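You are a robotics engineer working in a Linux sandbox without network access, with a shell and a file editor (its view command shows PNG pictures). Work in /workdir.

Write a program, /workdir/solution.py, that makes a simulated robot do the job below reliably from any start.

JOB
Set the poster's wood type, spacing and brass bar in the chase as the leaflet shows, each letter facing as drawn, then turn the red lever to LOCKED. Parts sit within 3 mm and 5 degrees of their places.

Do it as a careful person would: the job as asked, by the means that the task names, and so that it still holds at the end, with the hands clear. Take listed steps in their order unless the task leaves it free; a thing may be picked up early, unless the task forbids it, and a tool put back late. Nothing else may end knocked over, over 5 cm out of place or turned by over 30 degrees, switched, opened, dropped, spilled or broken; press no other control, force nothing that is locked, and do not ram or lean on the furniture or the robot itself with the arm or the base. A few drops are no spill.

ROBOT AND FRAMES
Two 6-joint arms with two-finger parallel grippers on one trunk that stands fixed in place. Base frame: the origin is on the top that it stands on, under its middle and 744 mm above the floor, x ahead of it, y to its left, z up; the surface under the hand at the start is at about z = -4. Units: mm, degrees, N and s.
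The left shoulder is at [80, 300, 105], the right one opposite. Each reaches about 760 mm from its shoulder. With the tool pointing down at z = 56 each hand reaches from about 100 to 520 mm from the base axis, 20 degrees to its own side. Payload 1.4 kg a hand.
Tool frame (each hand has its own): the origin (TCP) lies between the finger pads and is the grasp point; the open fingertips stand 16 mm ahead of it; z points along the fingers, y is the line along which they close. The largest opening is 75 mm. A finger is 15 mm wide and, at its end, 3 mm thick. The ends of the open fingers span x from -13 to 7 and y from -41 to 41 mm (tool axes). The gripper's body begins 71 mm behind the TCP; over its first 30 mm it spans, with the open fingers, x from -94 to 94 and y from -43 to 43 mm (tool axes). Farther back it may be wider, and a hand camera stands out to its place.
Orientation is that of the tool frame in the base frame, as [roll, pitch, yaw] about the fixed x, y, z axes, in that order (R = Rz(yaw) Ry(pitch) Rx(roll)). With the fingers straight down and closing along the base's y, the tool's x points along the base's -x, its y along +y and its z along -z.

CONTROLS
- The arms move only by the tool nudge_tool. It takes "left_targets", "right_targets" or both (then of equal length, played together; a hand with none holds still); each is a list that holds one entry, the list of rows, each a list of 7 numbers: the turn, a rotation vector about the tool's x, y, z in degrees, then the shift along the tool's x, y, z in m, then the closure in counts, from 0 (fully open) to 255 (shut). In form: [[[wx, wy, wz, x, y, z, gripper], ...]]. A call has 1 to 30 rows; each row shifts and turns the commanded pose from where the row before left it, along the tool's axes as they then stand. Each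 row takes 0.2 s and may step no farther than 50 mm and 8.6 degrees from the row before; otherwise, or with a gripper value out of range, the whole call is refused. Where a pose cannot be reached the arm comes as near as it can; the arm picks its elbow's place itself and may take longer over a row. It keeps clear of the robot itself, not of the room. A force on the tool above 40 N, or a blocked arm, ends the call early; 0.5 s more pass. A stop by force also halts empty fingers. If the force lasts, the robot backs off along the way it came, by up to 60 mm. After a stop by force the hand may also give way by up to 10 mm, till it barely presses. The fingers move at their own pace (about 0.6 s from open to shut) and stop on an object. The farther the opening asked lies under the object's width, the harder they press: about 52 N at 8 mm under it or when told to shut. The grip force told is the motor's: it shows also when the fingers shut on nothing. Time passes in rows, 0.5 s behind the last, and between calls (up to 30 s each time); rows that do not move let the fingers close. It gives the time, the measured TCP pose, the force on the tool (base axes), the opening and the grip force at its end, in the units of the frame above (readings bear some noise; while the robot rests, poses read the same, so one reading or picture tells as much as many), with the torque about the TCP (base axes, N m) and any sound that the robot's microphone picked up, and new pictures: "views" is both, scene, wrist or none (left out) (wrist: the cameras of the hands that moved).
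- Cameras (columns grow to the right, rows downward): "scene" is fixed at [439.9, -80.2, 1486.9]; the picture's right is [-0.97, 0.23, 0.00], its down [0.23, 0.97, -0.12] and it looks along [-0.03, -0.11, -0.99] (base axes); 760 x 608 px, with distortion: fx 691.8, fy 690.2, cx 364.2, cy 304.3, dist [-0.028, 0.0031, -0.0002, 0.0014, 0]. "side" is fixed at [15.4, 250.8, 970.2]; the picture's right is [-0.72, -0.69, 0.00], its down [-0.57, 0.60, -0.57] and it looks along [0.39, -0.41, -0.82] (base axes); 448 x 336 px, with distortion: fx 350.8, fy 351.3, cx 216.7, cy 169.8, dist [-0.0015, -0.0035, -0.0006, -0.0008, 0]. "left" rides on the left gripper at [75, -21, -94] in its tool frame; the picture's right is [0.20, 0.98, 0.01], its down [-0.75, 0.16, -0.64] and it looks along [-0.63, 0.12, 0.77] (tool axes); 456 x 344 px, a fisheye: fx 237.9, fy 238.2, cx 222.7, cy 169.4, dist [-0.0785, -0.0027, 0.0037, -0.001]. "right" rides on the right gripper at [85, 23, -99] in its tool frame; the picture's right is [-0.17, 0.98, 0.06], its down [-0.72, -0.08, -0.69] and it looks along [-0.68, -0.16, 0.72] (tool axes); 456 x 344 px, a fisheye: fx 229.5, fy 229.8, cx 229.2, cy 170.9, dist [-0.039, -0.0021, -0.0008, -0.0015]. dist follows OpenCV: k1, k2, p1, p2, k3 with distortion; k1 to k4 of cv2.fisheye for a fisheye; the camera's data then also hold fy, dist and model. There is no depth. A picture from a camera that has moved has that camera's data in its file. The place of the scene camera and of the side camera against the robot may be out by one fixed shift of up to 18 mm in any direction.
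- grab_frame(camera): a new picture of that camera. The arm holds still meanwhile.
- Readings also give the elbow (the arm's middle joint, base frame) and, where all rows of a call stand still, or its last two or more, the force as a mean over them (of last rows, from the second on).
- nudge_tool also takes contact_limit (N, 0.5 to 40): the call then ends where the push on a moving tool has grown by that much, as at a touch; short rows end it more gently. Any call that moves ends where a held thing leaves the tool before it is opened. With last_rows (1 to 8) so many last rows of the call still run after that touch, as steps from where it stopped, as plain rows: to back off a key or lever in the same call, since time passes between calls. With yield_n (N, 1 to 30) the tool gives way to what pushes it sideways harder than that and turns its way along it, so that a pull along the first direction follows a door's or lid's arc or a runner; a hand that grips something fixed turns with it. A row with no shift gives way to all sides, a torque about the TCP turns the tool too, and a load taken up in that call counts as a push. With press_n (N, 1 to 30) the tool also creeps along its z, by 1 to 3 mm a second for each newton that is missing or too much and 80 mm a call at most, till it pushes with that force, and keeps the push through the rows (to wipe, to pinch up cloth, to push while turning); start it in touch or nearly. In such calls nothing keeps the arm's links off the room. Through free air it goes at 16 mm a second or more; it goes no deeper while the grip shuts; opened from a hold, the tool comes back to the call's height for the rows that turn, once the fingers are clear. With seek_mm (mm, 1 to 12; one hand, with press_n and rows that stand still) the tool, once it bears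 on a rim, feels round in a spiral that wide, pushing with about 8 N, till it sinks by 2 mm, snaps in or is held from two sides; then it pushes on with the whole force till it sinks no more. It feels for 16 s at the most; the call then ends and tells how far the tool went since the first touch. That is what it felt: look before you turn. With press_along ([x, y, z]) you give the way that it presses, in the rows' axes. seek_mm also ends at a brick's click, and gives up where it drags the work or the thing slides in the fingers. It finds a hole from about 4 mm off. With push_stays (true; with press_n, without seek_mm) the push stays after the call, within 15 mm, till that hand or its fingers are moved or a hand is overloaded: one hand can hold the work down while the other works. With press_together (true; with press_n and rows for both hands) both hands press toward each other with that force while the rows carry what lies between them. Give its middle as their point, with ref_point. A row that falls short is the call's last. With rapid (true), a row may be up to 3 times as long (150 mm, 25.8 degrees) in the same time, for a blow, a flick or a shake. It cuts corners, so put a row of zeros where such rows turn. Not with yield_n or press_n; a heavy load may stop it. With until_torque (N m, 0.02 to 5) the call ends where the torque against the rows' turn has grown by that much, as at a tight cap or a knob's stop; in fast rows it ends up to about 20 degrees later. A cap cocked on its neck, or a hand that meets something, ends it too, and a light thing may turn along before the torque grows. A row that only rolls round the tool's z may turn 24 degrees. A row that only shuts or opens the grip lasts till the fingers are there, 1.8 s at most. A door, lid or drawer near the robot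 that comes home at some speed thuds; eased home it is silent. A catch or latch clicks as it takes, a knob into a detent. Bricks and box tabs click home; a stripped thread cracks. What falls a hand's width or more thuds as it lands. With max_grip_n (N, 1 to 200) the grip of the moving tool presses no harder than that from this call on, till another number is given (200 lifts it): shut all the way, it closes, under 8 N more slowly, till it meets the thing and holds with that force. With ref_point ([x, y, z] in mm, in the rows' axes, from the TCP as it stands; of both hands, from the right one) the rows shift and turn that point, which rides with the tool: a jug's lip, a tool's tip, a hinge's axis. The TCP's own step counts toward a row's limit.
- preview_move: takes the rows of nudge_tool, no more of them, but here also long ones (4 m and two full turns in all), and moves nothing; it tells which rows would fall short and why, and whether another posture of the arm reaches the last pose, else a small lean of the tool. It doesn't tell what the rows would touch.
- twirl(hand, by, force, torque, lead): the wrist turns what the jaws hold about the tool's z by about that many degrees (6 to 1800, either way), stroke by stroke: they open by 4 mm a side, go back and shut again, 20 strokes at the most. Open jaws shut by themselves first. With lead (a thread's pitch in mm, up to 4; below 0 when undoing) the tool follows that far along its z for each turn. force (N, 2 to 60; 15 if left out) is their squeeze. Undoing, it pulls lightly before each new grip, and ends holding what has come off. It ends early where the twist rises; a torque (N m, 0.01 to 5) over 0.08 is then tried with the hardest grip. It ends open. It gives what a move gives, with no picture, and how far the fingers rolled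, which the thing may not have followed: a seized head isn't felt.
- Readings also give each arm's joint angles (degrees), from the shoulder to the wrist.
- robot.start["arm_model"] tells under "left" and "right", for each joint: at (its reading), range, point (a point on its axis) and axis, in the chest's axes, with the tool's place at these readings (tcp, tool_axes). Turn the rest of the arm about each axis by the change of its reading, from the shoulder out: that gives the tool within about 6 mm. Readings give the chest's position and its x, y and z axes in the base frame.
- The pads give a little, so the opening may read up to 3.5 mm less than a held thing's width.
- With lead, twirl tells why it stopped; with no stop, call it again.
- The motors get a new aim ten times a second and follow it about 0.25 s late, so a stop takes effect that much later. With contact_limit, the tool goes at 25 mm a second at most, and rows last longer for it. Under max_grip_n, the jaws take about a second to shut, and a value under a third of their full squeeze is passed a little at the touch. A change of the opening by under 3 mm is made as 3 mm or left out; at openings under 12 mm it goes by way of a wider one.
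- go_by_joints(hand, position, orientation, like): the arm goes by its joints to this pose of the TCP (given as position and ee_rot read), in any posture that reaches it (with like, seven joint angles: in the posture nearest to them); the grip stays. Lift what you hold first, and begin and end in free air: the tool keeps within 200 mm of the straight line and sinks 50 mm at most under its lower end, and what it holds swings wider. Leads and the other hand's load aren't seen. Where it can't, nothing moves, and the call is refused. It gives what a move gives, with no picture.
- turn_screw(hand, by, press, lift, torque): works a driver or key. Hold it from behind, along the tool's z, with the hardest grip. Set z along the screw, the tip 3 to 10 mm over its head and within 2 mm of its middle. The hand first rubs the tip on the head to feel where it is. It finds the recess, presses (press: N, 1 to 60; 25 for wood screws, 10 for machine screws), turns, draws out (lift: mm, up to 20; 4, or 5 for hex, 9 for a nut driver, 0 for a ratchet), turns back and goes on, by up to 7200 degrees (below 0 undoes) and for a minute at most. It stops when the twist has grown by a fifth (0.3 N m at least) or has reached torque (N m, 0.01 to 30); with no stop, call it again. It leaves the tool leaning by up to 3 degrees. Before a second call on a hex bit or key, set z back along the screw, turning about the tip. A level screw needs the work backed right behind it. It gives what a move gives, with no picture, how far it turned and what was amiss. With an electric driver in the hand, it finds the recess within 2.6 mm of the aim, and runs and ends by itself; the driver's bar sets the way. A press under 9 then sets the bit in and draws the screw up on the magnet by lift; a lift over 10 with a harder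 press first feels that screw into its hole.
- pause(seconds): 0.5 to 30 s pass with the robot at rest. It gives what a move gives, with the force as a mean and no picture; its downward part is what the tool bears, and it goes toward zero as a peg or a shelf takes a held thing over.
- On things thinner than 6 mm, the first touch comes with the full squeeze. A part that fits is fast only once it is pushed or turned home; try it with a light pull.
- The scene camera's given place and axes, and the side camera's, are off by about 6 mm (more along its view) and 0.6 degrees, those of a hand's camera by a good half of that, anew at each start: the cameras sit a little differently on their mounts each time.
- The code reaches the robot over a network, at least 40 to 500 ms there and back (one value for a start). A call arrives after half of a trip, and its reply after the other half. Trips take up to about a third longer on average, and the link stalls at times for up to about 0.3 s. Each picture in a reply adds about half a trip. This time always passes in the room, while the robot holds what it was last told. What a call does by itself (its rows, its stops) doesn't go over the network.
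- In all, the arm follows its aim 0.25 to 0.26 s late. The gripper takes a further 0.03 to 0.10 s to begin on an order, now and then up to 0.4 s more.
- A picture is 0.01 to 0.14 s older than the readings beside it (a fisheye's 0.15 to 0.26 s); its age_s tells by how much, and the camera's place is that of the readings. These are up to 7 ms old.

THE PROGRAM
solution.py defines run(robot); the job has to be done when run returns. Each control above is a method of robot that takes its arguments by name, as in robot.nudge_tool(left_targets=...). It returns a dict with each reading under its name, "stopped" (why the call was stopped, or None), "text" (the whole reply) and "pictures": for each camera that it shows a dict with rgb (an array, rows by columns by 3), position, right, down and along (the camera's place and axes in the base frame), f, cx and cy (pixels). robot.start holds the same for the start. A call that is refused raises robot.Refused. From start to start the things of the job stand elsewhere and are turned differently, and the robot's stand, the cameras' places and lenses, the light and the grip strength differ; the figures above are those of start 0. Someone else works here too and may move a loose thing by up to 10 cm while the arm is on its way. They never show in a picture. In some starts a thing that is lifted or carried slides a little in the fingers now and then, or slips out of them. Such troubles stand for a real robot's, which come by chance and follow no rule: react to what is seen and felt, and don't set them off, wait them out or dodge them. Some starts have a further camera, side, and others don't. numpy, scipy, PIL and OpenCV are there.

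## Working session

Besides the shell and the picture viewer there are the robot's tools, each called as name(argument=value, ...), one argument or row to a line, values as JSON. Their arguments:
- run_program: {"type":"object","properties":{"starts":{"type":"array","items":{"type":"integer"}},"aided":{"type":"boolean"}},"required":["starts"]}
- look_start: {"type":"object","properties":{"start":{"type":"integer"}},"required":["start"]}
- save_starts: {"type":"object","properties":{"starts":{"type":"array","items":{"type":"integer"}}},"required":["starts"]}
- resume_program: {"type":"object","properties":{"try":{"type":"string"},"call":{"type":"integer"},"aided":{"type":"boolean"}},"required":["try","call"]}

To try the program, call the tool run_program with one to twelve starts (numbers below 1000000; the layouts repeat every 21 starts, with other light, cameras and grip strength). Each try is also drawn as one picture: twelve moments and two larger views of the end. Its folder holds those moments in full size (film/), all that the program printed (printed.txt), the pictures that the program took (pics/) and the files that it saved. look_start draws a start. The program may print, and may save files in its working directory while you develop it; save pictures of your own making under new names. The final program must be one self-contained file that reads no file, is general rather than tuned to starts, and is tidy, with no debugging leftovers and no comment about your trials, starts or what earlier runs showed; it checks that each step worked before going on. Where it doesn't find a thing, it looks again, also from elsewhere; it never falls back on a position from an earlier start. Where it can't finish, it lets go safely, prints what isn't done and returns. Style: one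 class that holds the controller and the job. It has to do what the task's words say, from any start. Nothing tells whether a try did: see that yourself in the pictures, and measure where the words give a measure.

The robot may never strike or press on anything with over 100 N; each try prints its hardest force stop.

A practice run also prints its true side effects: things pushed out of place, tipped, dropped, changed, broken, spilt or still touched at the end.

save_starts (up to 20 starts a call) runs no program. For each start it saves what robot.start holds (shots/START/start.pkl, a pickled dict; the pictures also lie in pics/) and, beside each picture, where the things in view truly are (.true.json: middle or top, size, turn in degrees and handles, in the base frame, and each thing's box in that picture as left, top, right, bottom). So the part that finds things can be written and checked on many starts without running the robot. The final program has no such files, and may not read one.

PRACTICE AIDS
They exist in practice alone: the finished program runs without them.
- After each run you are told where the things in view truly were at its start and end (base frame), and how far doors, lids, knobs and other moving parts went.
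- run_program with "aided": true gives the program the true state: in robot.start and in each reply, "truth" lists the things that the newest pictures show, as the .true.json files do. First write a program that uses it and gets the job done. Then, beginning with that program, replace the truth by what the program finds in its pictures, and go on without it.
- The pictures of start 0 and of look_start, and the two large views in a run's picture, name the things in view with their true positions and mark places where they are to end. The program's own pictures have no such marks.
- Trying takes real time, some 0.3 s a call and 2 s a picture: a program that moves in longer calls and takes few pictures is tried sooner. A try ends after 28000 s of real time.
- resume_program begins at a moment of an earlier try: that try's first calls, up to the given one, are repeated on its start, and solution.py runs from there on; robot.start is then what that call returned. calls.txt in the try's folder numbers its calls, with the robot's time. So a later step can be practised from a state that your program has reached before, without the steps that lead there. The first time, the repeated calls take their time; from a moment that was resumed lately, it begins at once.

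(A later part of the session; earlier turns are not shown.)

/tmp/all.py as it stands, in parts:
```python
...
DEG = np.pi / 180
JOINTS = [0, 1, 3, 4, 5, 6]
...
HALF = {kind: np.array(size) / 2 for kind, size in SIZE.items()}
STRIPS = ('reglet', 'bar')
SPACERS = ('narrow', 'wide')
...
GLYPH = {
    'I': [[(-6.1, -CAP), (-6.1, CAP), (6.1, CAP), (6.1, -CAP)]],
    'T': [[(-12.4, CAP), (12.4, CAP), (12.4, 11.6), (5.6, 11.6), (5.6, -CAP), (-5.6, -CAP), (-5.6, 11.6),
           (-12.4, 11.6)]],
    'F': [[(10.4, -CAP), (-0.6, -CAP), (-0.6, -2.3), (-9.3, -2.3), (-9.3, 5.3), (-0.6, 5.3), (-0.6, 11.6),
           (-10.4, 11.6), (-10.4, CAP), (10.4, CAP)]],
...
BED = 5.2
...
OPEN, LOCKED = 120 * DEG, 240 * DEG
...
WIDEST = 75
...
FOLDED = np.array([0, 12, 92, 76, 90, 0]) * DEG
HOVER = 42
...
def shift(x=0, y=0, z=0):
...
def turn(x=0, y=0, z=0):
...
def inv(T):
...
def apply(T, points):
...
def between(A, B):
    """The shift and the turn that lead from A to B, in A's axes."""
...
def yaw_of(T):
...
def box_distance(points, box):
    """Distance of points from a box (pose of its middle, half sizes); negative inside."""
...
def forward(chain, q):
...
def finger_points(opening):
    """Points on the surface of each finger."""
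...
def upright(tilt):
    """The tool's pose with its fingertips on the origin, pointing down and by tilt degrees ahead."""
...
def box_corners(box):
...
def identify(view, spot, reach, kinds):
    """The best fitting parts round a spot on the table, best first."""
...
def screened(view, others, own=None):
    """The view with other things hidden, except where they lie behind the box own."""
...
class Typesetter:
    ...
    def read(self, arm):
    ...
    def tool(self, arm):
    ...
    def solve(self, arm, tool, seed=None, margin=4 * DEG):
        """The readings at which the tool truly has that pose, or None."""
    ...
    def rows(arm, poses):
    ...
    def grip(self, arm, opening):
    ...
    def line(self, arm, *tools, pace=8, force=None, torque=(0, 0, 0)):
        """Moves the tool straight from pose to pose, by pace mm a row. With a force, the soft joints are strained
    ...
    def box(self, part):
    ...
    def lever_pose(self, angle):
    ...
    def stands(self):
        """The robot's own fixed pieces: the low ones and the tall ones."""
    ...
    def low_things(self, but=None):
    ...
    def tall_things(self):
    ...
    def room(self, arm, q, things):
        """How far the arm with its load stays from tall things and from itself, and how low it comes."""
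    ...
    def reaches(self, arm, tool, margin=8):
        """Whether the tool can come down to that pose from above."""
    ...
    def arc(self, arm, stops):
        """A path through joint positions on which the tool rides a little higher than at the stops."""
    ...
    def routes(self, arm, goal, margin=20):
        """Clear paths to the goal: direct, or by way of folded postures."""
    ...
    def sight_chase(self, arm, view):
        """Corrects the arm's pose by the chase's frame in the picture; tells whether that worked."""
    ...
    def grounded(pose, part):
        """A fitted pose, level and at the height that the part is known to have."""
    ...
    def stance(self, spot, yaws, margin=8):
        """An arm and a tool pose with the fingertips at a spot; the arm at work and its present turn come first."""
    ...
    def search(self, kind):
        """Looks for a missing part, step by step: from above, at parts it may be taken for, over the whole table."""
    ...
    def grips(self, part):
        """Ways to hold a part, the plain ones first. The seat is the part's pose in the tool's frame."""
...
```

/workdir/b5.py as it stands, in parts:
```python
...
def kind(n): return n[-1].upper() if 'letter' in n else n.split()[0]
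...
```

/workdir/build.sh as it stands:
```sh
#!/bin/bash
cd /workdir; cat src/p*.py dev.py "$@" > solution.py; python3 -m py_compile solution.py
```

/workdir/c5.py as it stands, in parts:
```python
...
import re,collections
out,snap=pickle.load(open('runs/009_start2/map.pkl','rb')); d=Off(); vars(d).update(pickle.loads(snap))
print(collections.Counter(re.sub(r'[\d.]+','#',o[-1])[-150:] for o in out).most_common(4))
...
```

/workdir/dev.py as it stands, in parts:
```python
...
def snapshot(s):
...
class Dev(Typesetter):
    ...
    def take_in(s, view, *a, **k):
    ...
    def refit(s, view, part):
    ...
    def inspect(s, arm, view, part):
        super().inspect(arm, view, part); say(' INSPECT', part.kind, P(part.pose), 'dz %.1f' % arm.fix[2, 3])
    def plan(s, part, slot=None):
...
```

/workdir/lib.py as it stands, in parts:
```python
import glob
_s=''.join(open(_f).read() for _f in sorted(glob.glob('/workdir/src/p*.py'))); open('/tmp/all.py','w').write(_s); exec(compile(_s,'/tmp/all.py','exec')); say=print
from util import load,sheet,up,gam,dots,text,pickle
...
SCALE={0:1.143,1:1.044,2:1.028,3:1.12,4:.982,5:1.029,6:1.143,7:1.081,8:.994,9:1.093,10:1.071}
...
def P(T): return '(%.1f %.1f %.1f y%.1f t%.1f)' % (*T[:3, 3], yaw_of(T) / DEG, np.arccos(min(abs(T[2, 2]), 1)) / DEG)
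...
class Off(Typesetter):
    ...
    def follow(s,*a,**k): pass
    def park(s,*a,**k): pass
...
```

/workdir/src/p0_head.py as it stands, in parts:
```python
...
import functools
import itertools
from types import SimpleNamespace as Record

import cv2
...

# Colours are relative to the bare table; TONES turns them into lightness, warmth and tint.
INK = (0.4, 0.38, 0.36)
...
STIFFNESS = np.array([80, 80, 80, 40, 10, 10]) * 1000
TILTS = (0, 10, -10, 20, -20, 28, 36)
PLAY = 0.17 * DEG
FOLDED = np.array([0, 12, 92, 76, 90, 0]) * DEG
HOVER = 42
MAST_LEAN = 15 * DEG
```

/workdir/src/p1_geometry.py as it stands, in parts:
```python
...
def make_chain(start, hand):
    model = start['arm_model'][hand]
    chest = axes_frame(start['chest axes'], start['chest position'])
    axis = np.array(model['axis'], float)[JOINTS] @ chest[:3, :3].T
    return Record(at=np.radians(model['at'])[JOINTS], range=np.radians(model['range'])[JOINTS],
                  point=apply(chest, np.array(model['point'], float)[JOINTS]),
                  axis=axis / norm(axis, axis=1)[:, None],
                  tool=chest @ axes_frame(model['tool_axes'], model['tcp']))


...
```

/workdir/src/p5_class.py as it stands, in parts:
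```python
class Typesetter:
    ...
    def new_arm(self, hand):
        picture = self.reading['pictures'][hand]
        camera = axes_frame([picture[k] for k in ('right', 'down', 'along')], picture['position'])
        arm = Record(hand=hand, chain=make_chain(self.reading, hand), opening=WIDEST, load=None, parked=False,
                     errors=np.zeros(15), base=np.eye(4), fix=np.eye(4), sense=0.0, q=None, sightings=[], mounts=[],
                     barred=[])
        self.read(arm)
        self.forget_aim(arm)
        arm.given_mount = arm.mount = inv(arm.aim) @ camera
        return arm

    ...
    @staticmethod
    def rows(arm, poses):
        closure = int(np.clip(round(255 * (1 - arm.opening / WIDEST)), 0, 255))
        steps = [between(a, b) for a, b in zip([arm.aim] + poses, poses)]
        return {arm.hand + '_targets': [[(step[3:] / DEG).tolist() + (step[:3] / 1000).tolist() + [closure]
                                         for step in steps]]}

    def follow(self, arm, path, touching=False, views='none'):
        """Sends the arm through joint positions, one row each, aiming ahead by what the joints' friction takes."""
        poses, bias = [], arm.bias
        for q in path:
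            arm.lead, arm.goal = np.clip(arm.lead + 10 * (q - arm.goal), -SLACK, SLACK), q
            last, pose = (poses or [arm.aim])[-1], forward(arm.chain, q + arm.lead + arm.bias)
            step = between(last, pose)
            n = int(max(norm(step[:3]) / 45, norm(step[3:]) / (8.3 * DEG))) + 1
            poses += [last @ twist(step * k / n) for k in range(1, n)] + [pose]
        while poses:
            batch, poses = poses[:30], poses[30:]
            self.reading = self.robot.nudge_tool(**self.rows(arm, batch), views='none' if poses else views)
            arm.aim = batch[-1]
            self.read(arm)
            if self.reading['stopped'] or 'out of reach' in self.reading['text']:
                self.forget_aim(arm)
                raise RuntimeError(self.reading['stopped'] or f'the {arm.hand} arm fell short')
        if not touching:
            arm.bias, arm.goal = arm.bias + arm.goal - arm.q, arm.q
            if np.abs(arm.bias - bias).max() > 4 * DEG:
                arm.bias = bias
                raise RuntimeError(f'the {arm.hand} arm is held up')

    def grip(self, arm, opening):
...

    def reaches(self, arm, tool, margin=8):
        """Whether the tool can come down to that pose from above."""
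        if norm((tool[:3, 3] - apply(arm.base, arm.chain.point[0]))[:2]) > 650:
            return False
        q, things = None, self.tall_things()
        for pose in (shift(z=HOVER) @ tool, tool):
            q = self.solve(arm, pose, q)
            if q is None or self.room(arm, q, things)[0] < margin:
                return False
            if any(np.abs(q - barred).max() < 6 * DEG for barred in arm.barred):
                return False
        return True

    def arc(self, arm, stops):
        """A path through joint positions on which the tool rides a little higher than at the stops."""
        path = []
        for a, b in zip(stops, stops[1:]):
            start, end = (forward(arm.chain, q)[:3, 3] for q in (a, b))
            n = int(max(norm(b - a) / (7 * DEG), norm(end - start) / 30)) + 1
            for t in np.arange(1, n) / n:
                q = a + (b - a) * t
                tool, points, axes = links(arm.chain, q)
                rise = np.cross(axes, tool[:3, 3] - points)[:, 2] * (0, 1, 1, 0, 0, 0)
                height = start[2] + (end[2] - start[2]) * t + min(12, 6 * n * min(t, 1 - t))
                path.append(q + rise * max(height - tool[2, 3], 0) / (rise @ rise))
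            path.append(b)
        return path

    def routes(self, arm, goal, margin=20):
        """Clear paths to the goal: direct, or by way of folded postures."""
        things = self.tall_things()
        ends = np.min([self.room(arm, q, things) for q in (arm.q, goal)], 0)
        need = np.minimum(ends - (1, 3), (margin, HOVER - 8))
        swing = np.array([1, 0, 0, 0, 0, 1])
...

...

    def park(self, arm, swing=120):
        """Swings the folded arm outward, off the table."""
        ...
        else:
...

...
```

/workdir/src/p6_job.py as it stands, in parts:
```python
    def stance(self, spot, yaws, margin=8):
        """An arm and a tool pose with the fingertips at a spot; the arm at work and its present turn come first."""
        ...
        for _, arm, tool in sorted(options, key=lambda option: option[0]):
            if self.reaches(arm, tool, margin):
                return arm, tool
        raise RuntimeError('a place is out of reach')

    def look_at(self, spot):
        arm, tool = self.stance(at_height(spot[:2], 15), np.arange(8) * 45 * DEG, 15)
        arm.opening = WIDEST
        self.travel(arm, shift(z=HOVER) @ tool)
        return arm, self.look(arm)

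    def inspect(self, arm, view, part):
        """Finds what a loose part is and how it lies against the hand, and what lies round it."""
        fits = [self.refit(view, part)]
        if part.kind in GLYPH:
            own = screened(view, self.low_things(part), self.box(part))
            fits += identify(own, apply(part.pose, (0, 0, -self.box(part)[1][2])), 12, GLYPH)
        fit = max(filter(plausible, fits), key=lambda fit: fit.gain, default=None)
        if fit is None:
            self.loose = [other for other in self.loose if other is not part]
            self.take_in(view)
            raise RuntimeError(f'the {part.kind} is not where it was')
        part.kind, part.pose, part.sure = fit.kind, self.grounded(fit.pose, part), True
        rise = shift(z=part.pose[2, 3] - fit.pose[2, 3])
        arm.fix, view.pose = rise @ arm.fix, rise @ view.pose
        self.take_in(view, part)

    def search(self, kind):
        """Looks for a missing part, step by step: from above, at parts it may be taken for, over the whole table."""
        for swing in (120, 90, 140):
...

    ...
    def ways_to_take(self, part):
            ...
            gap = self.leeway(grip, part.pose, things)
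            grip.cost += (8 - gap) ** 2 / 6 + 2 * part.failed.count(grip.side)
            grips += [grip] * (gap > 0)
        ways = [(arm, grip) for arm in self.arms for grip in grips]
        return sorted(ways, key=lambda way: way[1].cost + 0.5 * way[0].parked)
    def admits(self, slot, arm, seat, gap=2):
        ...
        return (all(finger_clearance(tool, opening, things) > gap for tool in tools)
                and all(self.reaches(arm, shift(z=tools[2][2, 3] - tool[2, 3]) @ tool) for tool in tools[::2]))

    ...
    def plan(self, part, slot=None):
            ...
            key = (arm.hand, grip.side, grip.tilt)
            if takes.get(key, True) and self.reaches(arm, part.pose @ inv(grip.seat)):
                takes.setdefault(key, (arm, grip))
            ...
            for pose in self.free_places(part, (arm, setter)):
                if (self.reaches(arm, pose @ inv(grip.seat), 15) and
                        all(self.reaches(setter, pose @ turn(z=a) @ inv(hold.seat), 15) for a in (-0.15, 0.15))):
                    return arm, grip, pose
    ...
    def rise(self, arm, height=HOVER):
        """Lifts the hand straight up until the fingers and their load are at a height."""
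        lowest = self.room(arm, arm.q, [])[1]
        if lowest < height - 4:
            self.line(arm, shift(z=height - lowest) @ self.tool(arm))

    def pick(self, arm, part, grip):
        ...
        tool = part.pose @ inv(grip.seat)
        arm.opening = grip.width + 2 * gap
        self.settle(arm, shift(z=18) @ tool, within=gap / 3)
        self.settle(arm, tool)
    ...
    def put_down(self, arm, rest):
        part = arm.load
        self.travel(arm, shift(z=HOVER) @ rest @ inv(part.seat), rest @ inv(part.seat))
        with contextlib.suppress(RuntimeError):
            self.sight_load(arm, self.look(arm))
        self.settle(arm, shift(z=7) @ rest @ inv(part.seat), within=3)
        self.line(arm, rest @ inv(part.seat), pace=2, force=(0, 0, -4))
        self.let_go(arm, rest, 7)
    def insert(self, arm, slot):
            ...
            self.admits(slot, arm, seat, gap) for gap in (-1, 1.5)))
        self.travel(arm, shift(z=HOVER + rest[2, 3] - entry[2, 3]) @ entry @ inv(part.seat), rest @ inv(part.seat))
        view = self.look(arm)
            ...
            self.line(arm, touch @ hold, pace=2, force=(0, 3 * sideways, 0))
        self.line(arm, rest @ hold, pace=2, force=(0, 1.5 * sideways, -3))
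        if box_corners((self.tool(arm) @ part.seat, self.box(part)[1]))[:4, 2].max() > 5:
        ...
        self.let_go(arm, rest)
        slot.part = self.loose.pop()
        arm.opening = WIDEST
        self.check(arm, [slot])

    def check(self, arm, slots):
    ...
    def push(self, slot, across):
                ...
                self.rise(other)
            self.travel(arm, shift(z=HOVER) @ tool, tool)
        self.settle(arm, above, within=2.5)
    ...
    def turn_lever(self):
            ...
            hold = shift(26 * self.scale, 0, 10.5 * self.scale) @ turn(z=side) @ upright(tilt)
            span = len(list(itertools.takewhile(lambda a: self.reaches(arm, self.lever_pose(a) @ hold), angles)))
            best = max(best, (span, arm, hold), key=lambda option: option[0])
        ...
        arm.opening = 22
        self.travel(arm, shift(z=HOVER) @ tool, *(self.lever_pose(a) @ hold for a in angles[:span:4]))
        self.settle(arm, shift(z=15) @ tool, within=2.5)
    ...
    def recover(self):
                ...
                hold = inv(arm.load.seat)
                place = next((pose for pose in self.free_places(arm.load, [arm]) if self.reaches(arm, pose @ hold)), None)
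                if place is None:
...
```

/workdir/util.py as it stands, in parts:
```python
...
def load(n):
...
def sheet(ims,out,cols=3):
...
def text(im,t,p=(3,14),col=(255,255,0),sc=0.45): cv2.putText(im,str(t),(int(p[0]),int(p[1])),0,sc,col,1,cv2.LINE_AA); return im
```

View /workdir/v/a.png

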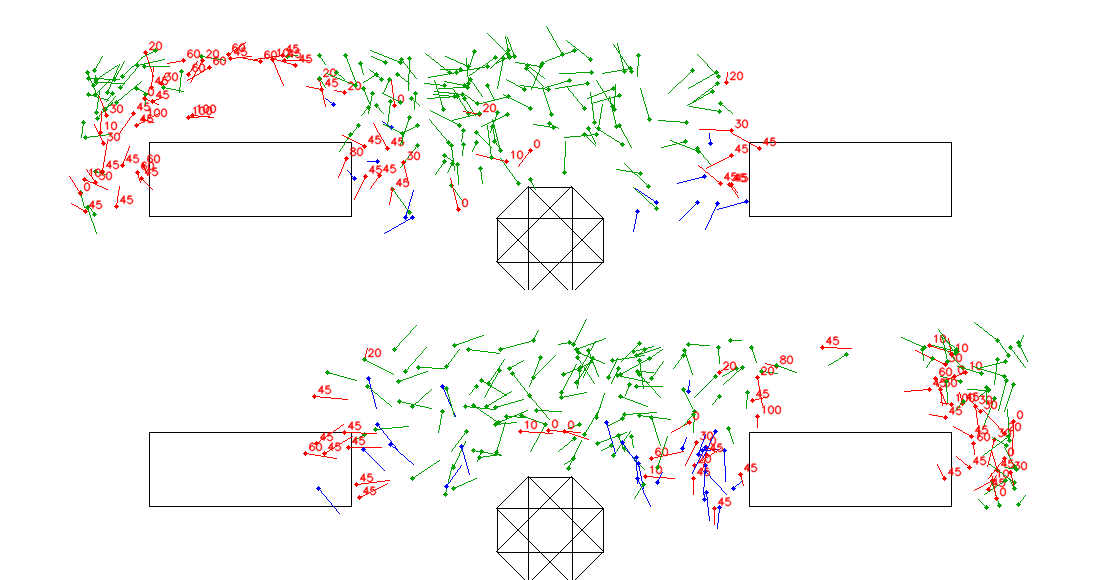

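```bash
cd /workdir && cat > c6.py <<'E'
from lib import *
import re,collections
out,snap=pickle.load(open('runs/009_start2/map.pkl','rb')); d=Off(); vars(d).update(pickle.loads(snap))
A={a.hand:a for a in d.arms}; Z=(100,80,60,45,30,20,10,0); S=[]
for h,p,yaw,t,T,qs,n,txt in out:
    if 'short' in txt:
        k=int(re.search(r'\d+',txt).group())-n+7; sh=float(re.search(r'short by ([\d.]+)',txt).group(1))
        if k<1: continue
        S.append((h,shift(z=Z[k])@T,1,sh,t,qs[k])); S.append((h,shift(z=Z[k-1])@T,0,0,t,qs[k-1]))
    else: S.append((h,T,0,0,t,qs[-1]))
y=np.array([s[2] for s in S]); Ts=np.array([s[1] for s in S]); print(len(S),y.sum())
def boxpts(lo,hi):
    g=np.array(list(itertools.product(*[np.linspace(0,1,7)]*3))); g=g[((g==0)|(g==1)).sum(1)>=1]; return np.array(lo)+g*np.subtract(hi,lo)
G=boxpts((0,0,0),(1,1,1))
def dist(P,B):
    W=np.einsum('nij,kj->nki',Ts[:,:3,:3],P)+Ts[:,None,:3,3] if P.ndim==2 else np.einsum('nij,nkj->nki',Ts[:,:3,:3],P)+Ts[:,None,:3,3]
    W[...,1]=np.abs(W[...,1]); return box_distance(W,(shift(60,300,0),B)).min(1)
cam=np.array([A[s[0]].mount[:3,3] for s in S])[:,None]
def model(x):
    B=np.array([x[0],x[1],x[2]])
    f=dist(np.array([x[3],-x[5],-71])+G*[x[4]-x[3],2*x[5],71+x[6]],B)
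    b=dist(np.array([x[7],-x[9],-130])+G*[x[8]-x[7],2*x[9],130+x[10]],B)
    return np.min([f-x[12],b-x[12],dist(cam,B)-x[11],dist(finger_points(55).reshape(-1,3),B)-x[13]],0)
def loss(x): m=model(x)*(1-2*y); return np.minimum(np.logaddexp(0,-m/1.5),4).sum()
x=np.array([37,101,50,-70,7,45,15,-94,7,43,-71,20,3,5.]); r=np.random.default_rng(0); L=loss(x)
for it in range(1500):
    z=x+r.normal(size=14)*(r.random(14)<.25)*r.choice([1,4,12]); l=loss(z)
    if l<L: x,L=z,l
m=model(x); print(x,L,((m<0)!=y).sum())
for s,mm in zip(S,m):
    if (mm<0)!=s[2] and abs(mm)>3: print(s[0],P(s[1]),s[4],s[2],'%.0f'%mm,np.degrees(s[5]).round())
E
python3 c6.py
```

```text
520 105
[ 31.12 102.03  51.22 -40.44  -0.44  52.04   7.65 -85.26   9.39  60.58 -69.73 -12.53  -0.61  12.05] 213.24096475275013 63
left (163.8 362.8 80.8 y135.6 t10.0) -10 1 18 [-66. -33. 140.  76.  81.  70.]
left (79.5 47.7 32.1 y-109.3 t28.0) 28 1 61 [ 81. -15. 140.  29.  77. -25.]
left (174.2 254.4 65.5 y-116.2 t0.0) 0 1 20 [ 42. -33. 142.  72.  90. -74.]
left (185.6 321.7 80.5 y117.9 t0.0) 0 1 37 [-30. -35. 139.  76.  90.  88.]
left (186.3 404.2 41.5 y11.6 t10.0) 10 1 72 [-38. -22. 140.  53.  86. -25.]
left (158.0 229.8 42.1 y6.9 t20.0) 20 1 36 [ 41. -43. 150.  60. 105.  46.]
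left (90.1 19.2 20.5 y-44.5 t0.0) 0 1 123 [ 79.  14. 113.  53.  90.  34.]
left (178.2 288.9 80.5 y-107.9 t0.0) 0 1 34 [ 27. -36. 139.  77.  90. -81.]
left (59.9 464.1 31.5 y60.8 t10.0) 10 1 20 [-88. -21. 142.  50.  85. -27.]
left (184.3 270.3 67.1 y-88.3 t20.0) 20 1 43 [  6. -35. 141.  71.  70. -81.]
left (177.8 277.1 32.1 y17.6 t20.0) 20 1 43 [ 15. -45. 153.  55. 101.  31.]
left (179.5 364.4 80.8 y-88.3 t10.0) -10 1 41 [  3. -34. 141.  74. 100. -85.]
left (182.0 319.7 65.5 y87.5 t0.0) 0 1 40 [-27. -30. 140.  70.  90.  60.]
left (172.3 342.0 81.5 y-65.1 t10.0) 10 1 42 [-14. -35. 138.  76.  80. -79.]
left (152.0 398.9 65.5 y165.5 t0.0) 0 1 12 [-66. -35. 142.  73.  90. 100.]
left (138.1 401.4 65.6 y95.4 t20.0) -20 1 4 [-71.  -5. 130.  73.  82.  23.]
left (178.3 348.2 41.5 y-34.5 t10.0) 10 1 45 [-17. -32. 146.  60.  82. -51.]
left (142.6 407.8 20.8 y56.9 t10.0) -10 1 13 [-54.  -5. 137.  58.  90.   3.]
left (124.4 443.1 50.5 y-165.9 t0.0) 0 1 3 [-81. -31. 144.  67.  90. 113.]
left (179.6 263.9 66.5 y83.3 t10.0) 10 1 38 [ 10. -34. 141.  74. 100.  94.]
left (35.8 92.5 21.8 y-171.3 t36.0) 36 1 40 [ 79. -10. 139.  52.  54. -92.]
left (124.7 68.7 40.8 y-110.3 t10.0) -10 1 98 [ 82.  13. 113.  64.  95. -27.]
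left (81.7 203.6 100.5 y-28.9 t0.0) 0 1 22 [ 63. -32. 133.  79.  90.  34.]
left (31.4 142.5 22.1 y-148.1 t28.0) 28 0 -6 [ 88. -34. 152.  47.  66. -57.]
right (167.2 -390.1 51.8 y-105.5 t36.0) 36 1 22 [-14. -32. 146.  68. 126.  92.]
right (140.0 -378.6 66.5 y-74.7 t10.0) 10 1 6 [-48. -37. 142.  66.  94.  26.]
right (82.9 -152.5 20.6 y88.2 t20.0) -20 1 22 [ 84.   9. 128.  64.  91.  -4.]
right (184.3 -381.2 31.5 y84.5 t10.0) 10 1 38 [ -28.  -26.  145.   65.   81. -113.]
right (158.1 -415.4 30.5 y-53.2 t0.0) 0 1 32 [-51. -13. 138.  55.  90.   3.]
right (98.8 24.2 31.8 y95.1 t36.0) 36 1 111 [ 80.  -5. 136.  14.  81. -12.]
right (155.4 -405.7 20.8 y-46.8 t10.0) -10 1 28 [-48.  -3. 135.  58.  90.  -1.]
right (142.1 -389.2 50.8 y27.4 t10.0) -10 1 16 [-21. -22. 142.  67.  97. -48.]
right (59.2 -447.5 65.5 y-150.3 t0.0) 0 1 3 [-103.  -21.  135.   66.   90.   47.]
right (149.1 -386.7 82.1 y34.8 t20.0) 20 1 30 [-52. -35. 137.  76.  70. -86.]
right (53.4 -142.3 65.8 y21.1 t10.0) -10 1 10 [ 72. -14. 133.  67.  82.  50.]
right (54.2 -98.6 32.1 y95.1 t20.0) 20 1 57 [ 91. -22. 144.  39.  89.  -3.]
right (118.5 -430.8 65.5 y-126.0 t0.0) 0 0 -3 [-79. -22. 136.  66.  90.  47.]
right (73.7 -106.2 81.8 y110.8 t36.0) 36 1 63 [ 75. -40. 144.  45.  70. -30.]
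right (150.0 -208.7 42.1 y20.6 t20.0) 20 1 26 [ 49. -43. 150.  55.  99.  27.]
right (103.1 -464.2 21.8 y7.1 t36.0) 36 1 7 [ -96.  -14.  143.   61.   55. -106.]
right (99.8 -3.5 21.8 y95.6 t36.0) 36 1 82 [ 79. -10. 142.  12.  80. -14.]
right (183.2 -275.5 67.1 y97.0 t20.0) 20 1 41 [  4. -33. 140.  74.  70. -93.]
right (98.4 -16.0 21.5 y84.1 t10.0) 10 1 114 [ 82.   8. 119.  43.  90.  -2.]
right (164.6 -230.5 100.6 y-77.1 t20.0) -20 1 42 [-12. -30. 138.  81.  72.  64.]
right (32.7 -445.7 31.5 y-158.4 t10.0) 10 0 -7 [-105.  -26.  145.   55.   98.   53.]
```

```bash
cd /workdir && cat > c7.py <<'E'
from lib import *
R=pickle.load(open('det.pkl','rb')); out,snap=pickle.load(open('runs/009_start2/map.pkl','rb')); d=Off(); vars(d).update(pickle.loads(snap)); d.lever=OPEN
im=np.full((300,1200,3),255,np.uint8); U=lambda p:(int(600-p[1]),int(250-p[0])); L=[]
for b in d.stands()[0]: cv2.polylines(im,[np.array([U(p) for p in box_corners(b)[:4]])],True,(0,0,0))
for s,v,Ps,D,t,truth in R:
    C=v.robot@inv(v.pose); C=shift(*C[:2,3])@turn(z=yaw_of(C)); d.scale=SCALE[s%21]
    off=np.median([min((np.array(t['centre'][:2])-(C@p.pose)[:2,3] for p in Ps),key=norm) for t in truth],0)
    for p in Ps:
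        T=shift(*off)@C@p.pose; T=shift(*T[:2,3],(HALF[p.kind][2]-BED)*d.scale)@turn(z=yaw_of(T))
        if 0<T[0,3]<205 and abs(T[1,3])<520 and not(p.kind in SPACERS and p.light<.62 if hasattr(p,'light') else 0):
            part=Record(kind=p.kind,pose=T,failed=[]); ok=set()
            for g in d.grips(part):
                for a in d.arms:
                    if g.cost<abs(g.tilt)/10+.01 and d.reaches(a,T@inv(g.seat)): ok.add((a.hand[0],g.side,g.tilt))
            c=(255,0,0) if not ok else (0,150,0)
            cv2.polylines(im,[np.array([U(q) for q in box_corners(d.box(part))[:4]])],True,c); text(im,'%d%s:%d'%(s%21,p.kind[0],len(ok)),U(T[:3,3]+[-3,14,0]),c,.35); L.append((s%21,p.kind,T,len(ok)))
pickle.dump(L,open('near.pkl','wb')); sheet([im],'v/a.png',1)
E
python3 c7.py
```

```text
Traceback (most recent call last):
  File "/workdir/c7.py", line 7, in <module>
    off=np.median([min((np.array(t['centre'][:2])-(C@p.pose)[:2,3] for p in Ps),key=norm) for t in truth],0)
                   ~~~^^^^^^^^^^^^^^^^^^^^^^^^^^^^^^^^^^^^^^^^^^^^^^^^^^^^^^^^^^^^^^^^^^^
  File "/workdir/c7.py", line 7, in <genexpr>
    off=np.median([min((np.array(t['centre'][:2])-(C@p.pose)[:2,3] for p in Ps),key=norm) for t in truth],0)
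                                                     ^^^^^^
AttributeError: 'list' object has no attribute 'pose'
```

View /workdir/v/a.png

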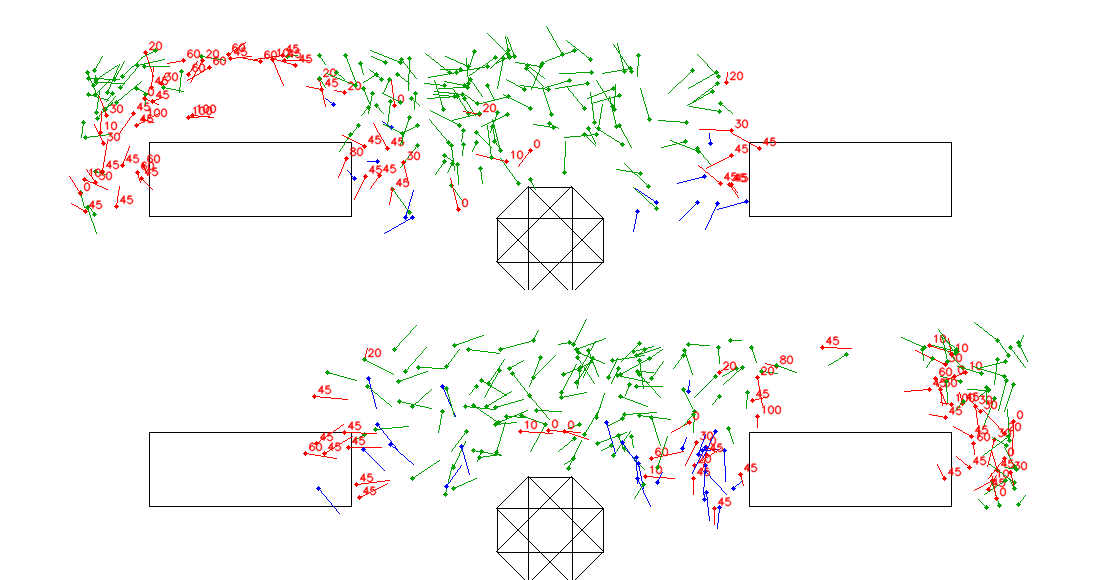

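```bash
cd /workdir && sed -i 's/^    C=v.robot@inv(v.pose);/    Ps=[p[0] for p in Ps]; C=v.robot@inv(v.pose);/' c7.py && python3 c7.py && python3 -c "
from lib import *
for s,k,T,n in pickle.load(open('near.pkl','rb')):
    if n<9: print(s,k,T[:2,3].round(),round(yaw_of(T)/DEG),n)"
```

```text
1 bar [ 141. -505.] 96 7
1 9 [15. 90.] 3 4
1 I [ 123. -379.] 50 0
1 wide [ 77. 210.] 0 2
10 N [143. 275.] 56 0
2 N [ 81. -42.] 160 6
2 narrow [ 81. 400.] 90 0
7 reglet [121. 141.] 90 7
0 I [ 142. -282.] 117 0
4 F [ 118. -217.] -22 3
5 P [97. -7.] 170 7
8 T [145. 232.] 120 3
8 N [87. 32.] 16 6
```

```bash
cd /workdir && cat > x2.py <<'E'
def job(d):
    for a in d.arms: d.park(a)
    d.scene=np.eye(4); out=[]; r=np.random.default_rng(1)
    for arm,sg in zip(d.arms,(1,-1)):
        d.follow(arm,d.arc(arm,[arm.q,FOLDED])); n=0
        while n<260:
            b=r.choice([-50,-20,0,20,50,70,90])*DEG; yaw=r.uniform(-130,130)*DEG; t=int(r.choice([-30,-20,-10,0,10,20,30])); roll=r.choice([-16,-8,0,0,8,16])*DEG; op=r.choice([0,30,55,75])
            T0=turn(z=yaw)@turn(x=roll)@upright(t); T0=shift(z=2-apply(T0,finger_points(op))[...,2].min())@T0
            Ts=[];qs=[]
            for rr in range(215,60,-7):
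                T=shift(60,300*sg)@turn(z=b)@shift(rr)@T0; q=d.solve(arm,T,qs[-1] if qs else None,margin=2*DEG)
                if q is None: break
                Ts.append(T);qs.append(q)
            if len(qs)<9: continue
            path=d.arc(arm,[arm.q,qs[0]]); path=path[::-(len(path)//7+1)][::-1]; m=len(path); path+=qs[1:]
            arm.opening=op; txt=d.robot.preview_move(**d.rows(arm,[forward(arm.chain,q) for q in path]))['text']
            out.append((arm.hand,b,yaw,t,roll,op,Ts,qs,m,txt.split('truth')[0])); n+=1
        arm.opening=75; d.follow(arm,d.arc(arm,[arm.q,FOLDED-(120*DEG,0,0,0,0,0)]))
    pickle.dump((out,snapshot(d)),open('map.pkl','wb')); del CALLS[:]
E
./build.sh x2.py
cat > c8.py <<'E'
from lib import *
import re
out,snap=pickle.load(open('runs/010_start1/map.pkl','rb')); d=Off(); vars(d).update(pickle.loads(snap)); A={a.hand:a for a in d.arms}; R=[]
for h,b,yaw,t,roll,op,Ts,qs,m,txt in out:
    k=int(re.search(r'\d+',txt).group())-m if 'short' in txt else len(Ts)
    if k<1: continue
    T=Ts[k-1]; tips=apply(T,finger_points(op)[:,:8].reshape(-1,3)); tips=tips[tips[:,2]<15]; r=norm(tips[:,:2]-A[h].chain.point[0,:2],axis=1).min()
    R.append((round(b/DEG),h[0],215-7*(k-1),round(r),round(yaw/DEG),t,round(roll/DEG),op,k<len(Ts),round(d.room(A[h],qs[k-1],d.tall_things())[0]),np.degrees(qs[k-1]).round()))
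print(len(R))
for bs in ((0,20,-20),(50,-50),(70,),(90,)):
    L=[r for r in R if r[0] in bs]
    for r in sorted(L,key=lambda r:r[2])[:5]+sorted(L,key=lambda r:r[3])[:3]: print(*r)
    print(np.percentile([r[9] for r in L if r[8]],(5,25,50,75,95)))
E
```

```text
(no output)
```

run_program(
  starts=[1],
)

```text
start 1: the program ran to its end; ended at 114 s after 526 calls; force stops 0; side effects: none; picture: runs/010_start1/film.png
truly, at the start (base frame, mm): poster letter p middle [390.0, -94.0, 2.0], turned -100.0 degrees; poster letter r middle [336.0, 200.0, 2.0], turned -78.0 degrees; poster letter i middle [455.0, -106.0, 2.0], turned -17.0 degrees; poster letter n middle [426.0, -559.0, 2.0], turned -166.0 degrees; poster letter t middle [226.0, 179.0, 2.0], turned 156.0 degrees; narrow spacing block middle [37.0, -127.0, -2.0], turned 74.0 degrees; reglet strip middle [337.0, 129.0, -2.0], turned 18.0 degrees; poster letter f middle [294.0, -486.0, 2.0], turned -144.0 degrees; poster letter a middle [192.0, 63.0, 2.0], turned 22.0 degrees; poster letter i middle [122.0, -379.0, 2.0], turned -128.0 degrees; poster letter r middle [323.0, -416.0, 2.0], turned -86.0 degrees; wide spacing block middle [221.0, -669.0, -2.0], turned 135.0 degrees; reglet strip middle [246.0, -589.0, -2.0], turned -4.0 degrees; poster letter m middle [412.0, -441.0, 2.0], turned -65.0 degrees; poster letter a middle [420.0, -379.0, 2.0], turned -87.0 degrees; poster letter y middle [332.0, -43.0, 2.0], turned -29.0 degrees
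truly, at the end (base frame, mm): poster letter p middle [390.0, -94.0, 2.0], turned -100.0 degrees; poster letter r middle [336.0, 200.0, 2.0], turned -78.0 degrees; poster letter i middle [455.0, -106.0, 2.0], turned -17.0 degrees; poster letter n middle [426.0, -559.0, 2.0], turned -166.0 degrees; poster letter t middle [226.0, 179.0, 2.0], turned 156.0 degrees; narrow spacing block middle [37.0, -127.0, -2.0], turned 74.0 degrees; reglet strip middle [337.0, 129.0, -2.0], turned 18.0 degrees; poster letter f middle [294.0, -486.0, 2.0], turned -144.0 degrees; poster letter a middle [192.0, 63.0, 2.0], turned 22.0 degrees; poster letter i middle [122.0, -379.0, 2.0], turned -128.0 degrees; poster letter r middle [323.0, -416.0, 2.0], turned -86.0 degrees; wide spacing block middle [221.0, -669.0, -2.0], turned 135.0 degrees; reglet strip middle [246.0, -589.0, -2.0], turned -4.0 degrees; poster letter m middle [412.0, -441.0, 2.0], turned -65.0 degrees; poster letter a middle [420.0, -379.0, 2.0], turned -87.0 degrees; poster letter y middle [332.0, -43.0, 2.0], turned -29.0 degrees
```

```bash
cd /workdir && python3 c8.py
```

```text
493
0 l 61 55 7 -30 16 30 False 9 [  6.   5. 140.  68.  96.  20.]
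0 l 61 46 37 -30 8 75 False 4 [-19.   2. 142.  67.  88.  19.]
0 l 61 54 25 -30 8 75 False 6 [-11.   3. 141.  67.  90.  16.]
-20 l 61 37 45 -30 0 55 False -3 [-11.   0. 145.  64.  83.  12.]
-20 r 61 52 -5 -30 -16 0 False 4 [-12.   6. 141.  66.  97.  19.]
-20 l 61 37 45 -30 0 55 False -3 [-11.   0. 145.  64.  83.  12.]
0 l 61 46 37 -30 8 75 False 4 [-19.   2. 142.  67.  88.  19.]
-20 r 61 52 -5 -30 -16 0 False 4 [-12.   6. 141.  66.  97.  19.]
[ 1.    6.75 12.   15.25 23.  ]
50 r 75 53 -40 -10 -8 55 True 10 [ 39. -18. 147.  64.  92.  30.]
-50 l 82 106 66 -30 16 55 True 9 [ 19.   5. 139.  69.  85.  38.]
-50 l 82 65 43 -10 0 30 True 14 [ 30. -20. 149.  61.  86.  22.]
50 r 89 84 -79 -30 16 0 True 3 [-10.  -5. 151.  60.  67.   9.]
-50 l 96 91 6 -30 0 75 True 3 [ 47.  10. 134.  66.  89.   2.]
50 r 75 53 -40 -10 -8 55 True 10 [ 39. -18. 147.  64.  92.  30.]
-50 l 82 65 43 -10 0 30 True 14 [ 30. -20. 149.  61.  86.  22.]
50 r 89 84 -79 -30 16 0 True 3 [-10.  -5. 151.  60.  67.   9.]
[ 3.6 11.  18.  26.  42.4]
70 r 89 77 -22 -10 -16 30 True 21 [ 76.  -9. 142.  64.  99.  30.]
70 l 103 91 -17 -30 0 30 True -1 [-61.  11. 133.  66.  94.  -6.]
70 r 103 78 -39 10 0 75 True 3 [ 66. -39. 153.  57.  96.  35.]
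70 r 103 96 -13 0 -16 0 True 7 [ 84. -17. 146.  59. 104.  28.]
70 r 103 97 -54 -10 0 0 True 16 [ 48. -17. 147.  59.  85.  31.]
70 r 89 77 -22 -10 -16 30 True 21 [ 76.  -9. 142.  64.  99.  30.]
70 r 103 78 -39 10 0 75 True 3 [ 66. -39. 153.  57.  96.  35.]
70 l 103 91 -17 -30 0 30 True -1 [-61.  11. 133.  66.  94.  -6.]
[ 3.35 10.   25.   36.25 47.65]
90 l 103 87 -29 -30 0 30 True -3 [-74.  10. 134.  66.  97. -11.]
90 l 103 92 13 -20 0 55 True 2 [-96.  -0. 138.  62.  88.   6.]
90 l 110 101 30 -20 0 0 True 22 [-104.   -0.  138.   62.   85.   14.]
90 l 117 102 21 0 8 75 True 14 [-87. -18. 144.  57.  97.  24.]
90 l 124 92 45 -30 0 75 True 23 [-113.   11.  132.   65.   79.   20.]
90 l 103 87 -29 -30 0 30 True -3 [-74.  10. 134.  66.  97. -11.]
90 l 124 92 45 -30 0 75 True 23 [-113.   11.  132.   65.   79.   20.]
90 l 103 92 13 -20 0 55 True 2 [-96.  -0. 138.  62.  88.   6.]
[ 7.9  20.5  33.   42.   49.05]
```

```bash
cd /workdir && cat > ed.py <<'E'
import glob
def _find(a):
    hits=[p for p in sorted(glob.glob('/workdir/src/p*.py'))+['/workdir/dev.py'] if a in open(p).read()]
    assert hits,('NOT FOUND',a); return hits[0]
def rep(a,new):
    p=_find(a); s=open(p).read(); assert s.count(a)==1,('MANY',a); open(p,'w').write(s.replace(a,new))
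def sub(a,b,new):
    p=_find(a); s=open(p).read(); i=s.index(a); j=s.index(b,i+len(a)); open(p,'w').write(s[:i]+new+s[j:])
E
python3 - <<'E'
from ed import *
rep("TILTS = (0, 10, -10, 20, -20, 28, 36)","TILTS = (0, 10, -10, 20, -20, 28, -28, 36, -33)")
rep("    return Record(at=np.radians(model['at'])[JOINTS], range=np.radians(model['range'])[JOINTS],","    limits = np.radians(model['range'])[JOINTS]\n    limits[2, 0] = max(limits[2, 0], STRETCHED)\n    return Record(at=np.radians(model['at'])[JOINTS], range=limits,")
rep("HOVER = 42","STRETCHED = 26 * DEG\nHOVER = 42")
rep("""            arm.bias, arm.goal = arm.bias + arm.goal - arm.q, arm.q
            if np.abs(arm.bias - bias).max() > 4 * DEG:
                arm.bias = bias
                raise RuntimeError(f'the {arm.hand} arm is held up')
""","""            miss = between(forward(arm.chain, arm.goal), forward(arm.chain, arm.q))
            if norm(miss[:3]) > 30 or norm(miss[3:]) > 7 * DEG:
                raise RuntimeError(f'the {arm.hand} arm is held up')
            arm.bias, arm.goal = arm.bias + arm.goal - arm.q, arm.q
""")
rep("        poses, bias = [], arm.bias\n","        poses = []\n")
rep("sightings=[], mounts=[],\n                     barred=[])","sightings=[], mounts=[])")
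rep("""    def rows(arm, poses):
        closure = int(np.clip(round(255 * (1 - arm.opening / WIDEST)), 0, 255))""","""    def rows(arm, poses, opening):
        closure = int(np.clip(round(255 * (1 - opening / WIDEST)), 0, 255))""")
rep("**self.rows(arm, batch),","**self.rows(arm, batch, arm.opening),")
sub("    def reaches(self","    def arc(self",'''    def reaches(self, arm, tool, opening, margin=4):
        """Whether the tool can come down to that pose from above. Near its own body the robot has the last word."""
        ahead, aside, _ = apply(inv(arm.base), tool[:3, 3]) - arm.chain.point[0]
        if np.hypot(ahead, aside) > 650:
            return False
        stops, things = [None], self.tall_things()
        for pose in (shift(z=HOVER) @ tool, tool):
            stops.append(self.solve(arm, pose, stops[-1]))
            if stops[-1] is None or self.room(arm, stops[-1], things)[0] < margin:
                return False
        if ahead > 160:
            return True
        stops += [self.solve(arm, shift(-4, y, -4) @ tool, stops[-1], margin=0) for y in (-4, 4)]
        return all(q is not None for q in stops[1:]) and bool(self.route(arm, stops[1], opening, 20, stops[2:]))

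''')
sub("    def routes(self","    def park(self",'''    def clear_paths(self, arm, goal, margin):
        """Paths to the goal that touch nothing: direct, or by way of folded postures."""
        things = self.tall_things()
        ends = np.min([self.room(arm, q, things) for q in (arm.q, goal)], 0)
        need = np.minimum(ends - (1, 3), (margin, HOVER - 8))
        swing = np.array([1, 0, 0, 0, 0, 1])
        here, there = FOLDED + swing * arm.q, FOLDED + swing * goal
        detours = ([here + (there - here) * t + self.random.uniform(-1, 1, 6) * (0.5, 0.3, 0.3, 0.15, 0.3, 1)
                    for t in np.sort(self.random.uniform(size=1 + k % 2))] for k in range(300))
        for vias in itertools.chain([[], [there], [here], [here, there]], detours):
            path = self.arc(arm, [arm.q, *(np.clip(via, *(arm.chain.range + (0.1, -0.1)).T) for via in vias), goal])
            if all((self.room(arm, q, things) >= need).all() for q in path[::-1]):
                yield path

    def route(self, arm, goal, opening, margin, beyond=()):
        """A clear path that the robot accepts too, along with what is to come beyond it; or None."""
        for path in itertools.islice(self.clear_paths(arm, goal, margin), 8):
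            rows = path[::-(len(path) // 25 + 1)][::-1]
            poses = [forward(arm.chain, q) for q in rows + list(beyond)]
            short = re.search(r'fall short\\D*(\\d+)', self.robot.preview_move(**self.rows(arm, poses, opening))['text'])
            if not short:
                return path
            if int(short.group(1)) >= len(rows):
                break
        return None

    def go(self, arm, goal, margin=20):
        """Moves to joint positions. Part of the miss is put down to a drift of the robot's commanded pose."""
        path = self.route(arm, goal, max(arm.opening, arm.load.width if arm.load else 0), margin)
        if not path:
            raise RuntimeError(f'no clear way for the {arm.hand} arm')
        arm.bias = arm.strain = np.zeros(6)
        self.follow(arm, path)
        arm.bias = 0.6 * arm.bias
        arm.aim = forward(arm.chain, arm.q + arm.lead + arm.bias)

    def travel(self, arm, tool, margin=20):
        """Takes the tool over the table to a pose, with the other arm out of the way."""
        for other in self.arms:
            if other is not arm and not other.parked:
                self.park(other)
        arm.fix, arm.parked = np.eye(4), False
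        goal = self.solve(arm, tool, margin=DEG)
        if goal is None:
            raise RuntimeError(f'a pose is out of the {arm.hand} arm\\'s reach')
        self.go(arm, goal, margin)

''')
rep("import itertools\n","import itertools\nimport re\n")
rep("def stance(self, spot, yaws, margin=8):","def stance(self, spot, yaws, opening, margin=8):")
rep("            if self.reaches(arm, tool, margin):\n","            if self.reaches(arm, tool, opening, margin):\n                arm.opening = opening\n")
rep("45 * DEG, 15)\n        arm.opening = WIDEST\n","45 * DEG, WIDEST, 15)\n")
sub("    def inspect(self","    def search(self",'''    def inspect(self, arm, view, part):
        """Finds what a loose part is and how it lies against the hand, and what lies round it. Away from the
        chase, a small offset is taken for the arm's error."""
        sighted = norm(part.pose[:2, 3]) < 180 * self.scale and self.sight_chase(arm, view)
        own, family = screened(view, self.low_things(part), self.box(part)), next(f for f in FAMILIES if part.kind in f)
        fits = [self.refit(view, part)] + identify(own, apply(part.pose, (0, 0, -self.box(part)[1][2])), 20, family)
        fit = max((fit for fit in fits if fit and fit.misfit < 0.35), key=lambda fit: fit.gain, default=None)
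        if fit is None:
            self.loose = [other for other in self.loose if other is not part]
            self.take_in(view)
            raise RuntimeError(f'the {part.kind} is not where it was')
        error = (part.pose - fit.pose)[:3, 3]
        fix = shift(z=error[2]) if sighted or norm(error[:2]) > 15 else shift(*error)
        part.kind, part.pose, part.sure = fit.kind, self.grounded(fix @ fit.pose, part), True
        arm.fix, view.pose = fix @ arm.fix, fix @ view.pose
        self.take_in(view, part)

''')
rep("# Colours are relative","FAMILIES = (tuple(GLYPH), STRIPS, SPACERS)\n\n# Colours are relative")
rep("            grip.cost += (8 - gap) ** 2 / 6 + 2 * part.failed.count(grip.side)\n","            grip.cost += (8 - gap) ** 2 / 6 + 2 * part.failed.count(grip.side)\n            grip.opening = grip.width + 2 * gap\n")
rep("tool[2, 3]) @ tool) for tool in tools[::2]))","tool[2, 3]) @ tool, opening) for tool in tools[::2]))")
rep("self.reaches(arm, part.pose @ inv(grip.seat)):","self.reaches(arm, part.pose @ inv(grip.seat), grip.opening):")
rep("""                if (self.reaches(arm, pose @ inv(grip.seat), 15) and
                        all(self.reaches(setter, pose @ turn(z=a) @ inv(hold.seat), 15) for a in (-0.15, 0.15))):""","""                visits = [(arm, inv(grip.seat))] + [(setter, turn(z=a) @ inv(hold.seat)) for a in (-0.15, 0.15)]
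                if all(self.reaches(visitor, pose @ tool, WIDEST, 12) for visitor, tool in visits):""")
rep("""        arm.opening = WIDEST
        self.travel(arm, shift(z=HOVER) @ planned @ inv(grip.seat), planned @ inv(grip.seat))
""","""        arm.opening = grip.opening
        self.travel(arm, shift(z=HOVER) @ planned @ inv(grip.seat))
""")
rep("        arm.opening = grip.width + 2 * gap\n        self.settle","        arm.opening = min(grip.opening, grip.width + 2 * gap)\n        self.settle")
rep("""        lowest = self.room(arm, arm.q, [])[1]
        if lowest < height - 4:
            self.line(arm, shift(z=height - lowest) @ self.tool(arm))
""","""        for _ in range(3):
            lowest = self.room(arm, arm.q, [])[1]
            if lowest < height - 7:
                self.line(arm, shift(z=height - lowest) @ self.tool(arm))
""")
rep("rest @ inv(part.seat), rest @ inv(part.seat))\n        with","rest @ inv(part.seat))\n        with")
rep("self.line(arm, rest @ inv(part.seat), pace=2, force=(0, 0, -4))","self.line(arm, shift(z=-7) @ rest @ inv(part.seat), pace=2, force=(0, 0, 0))")
rep("entry @ inv(part.seat), rest @ inv(part.seat))","entry @ inv(part.seat))")
rep("self.line(arm, rest @ hold, pace=2, force=(0, 1.5 * sideways, -3))","self.line(arm, shift(z=-4) @ rest @ hold, pace=2, force=(0, 1.5 * sideways, 0))")
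rep("""        slot.part = self.loose.pop()
""","""        slot.part = self.loose.pop()
        if sideways and slot.before:
            slot.before.part.pose[1, 3] = slot.before.pose[1, 3]
""")
rep("self.reaches(arm, self.lever_pose(a) @ hold), angles","self.reaches(arm, self.lever_pose(a) @ hold, 22), angles")
rep("shift(z=HOVER) @ tool, *(self.lever_pose(a) @ hold for a in angles[:span:4]))","shift(z=HOVER) @ tool)")
rep("self.travel(arm, shift(z=HOVER) @ tool, tool)","self.travel(arm, shift(z=HOVER) @ tool)")
rep("if self.reaches(arm, pose @ hold)), None)","if self.reaches(arm, pose @ hold, WIDEST)), None)")
rep("P(part.pose), 'dz %.1f' % arm.fix[2, 3])","P(part.pose), 'fix', s.tool(arm)[:3, 3] - (inv(arm.fix) @ s.tool(arm))[:3, 3])")
E
./build.sh; cat > sm.py <<'E'
import sys,glob,re
for r in sorted(glob.glob('/workdir/runs/'+sys.argv[1]+'*')):
    try: L=open(r+'/log.txt').read().split('\n')
    except: continue
    print('==',r[14:],L[-2],'| picks',sum(' LOAD' in l for l in L),'reloc',sum('PLAN' in l and 'False)' not in l for l in L))
    last=''
    for l in L:
        if 'PLAN' in l: last=re.sub(r'array\(.*?\), ','',l.split('PLAN')[1])[:90]
        if 'TROUBLE' in l or 'Error' in l: print('  ',l[:150],'<',last)
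E
```

```text
(no output)
```

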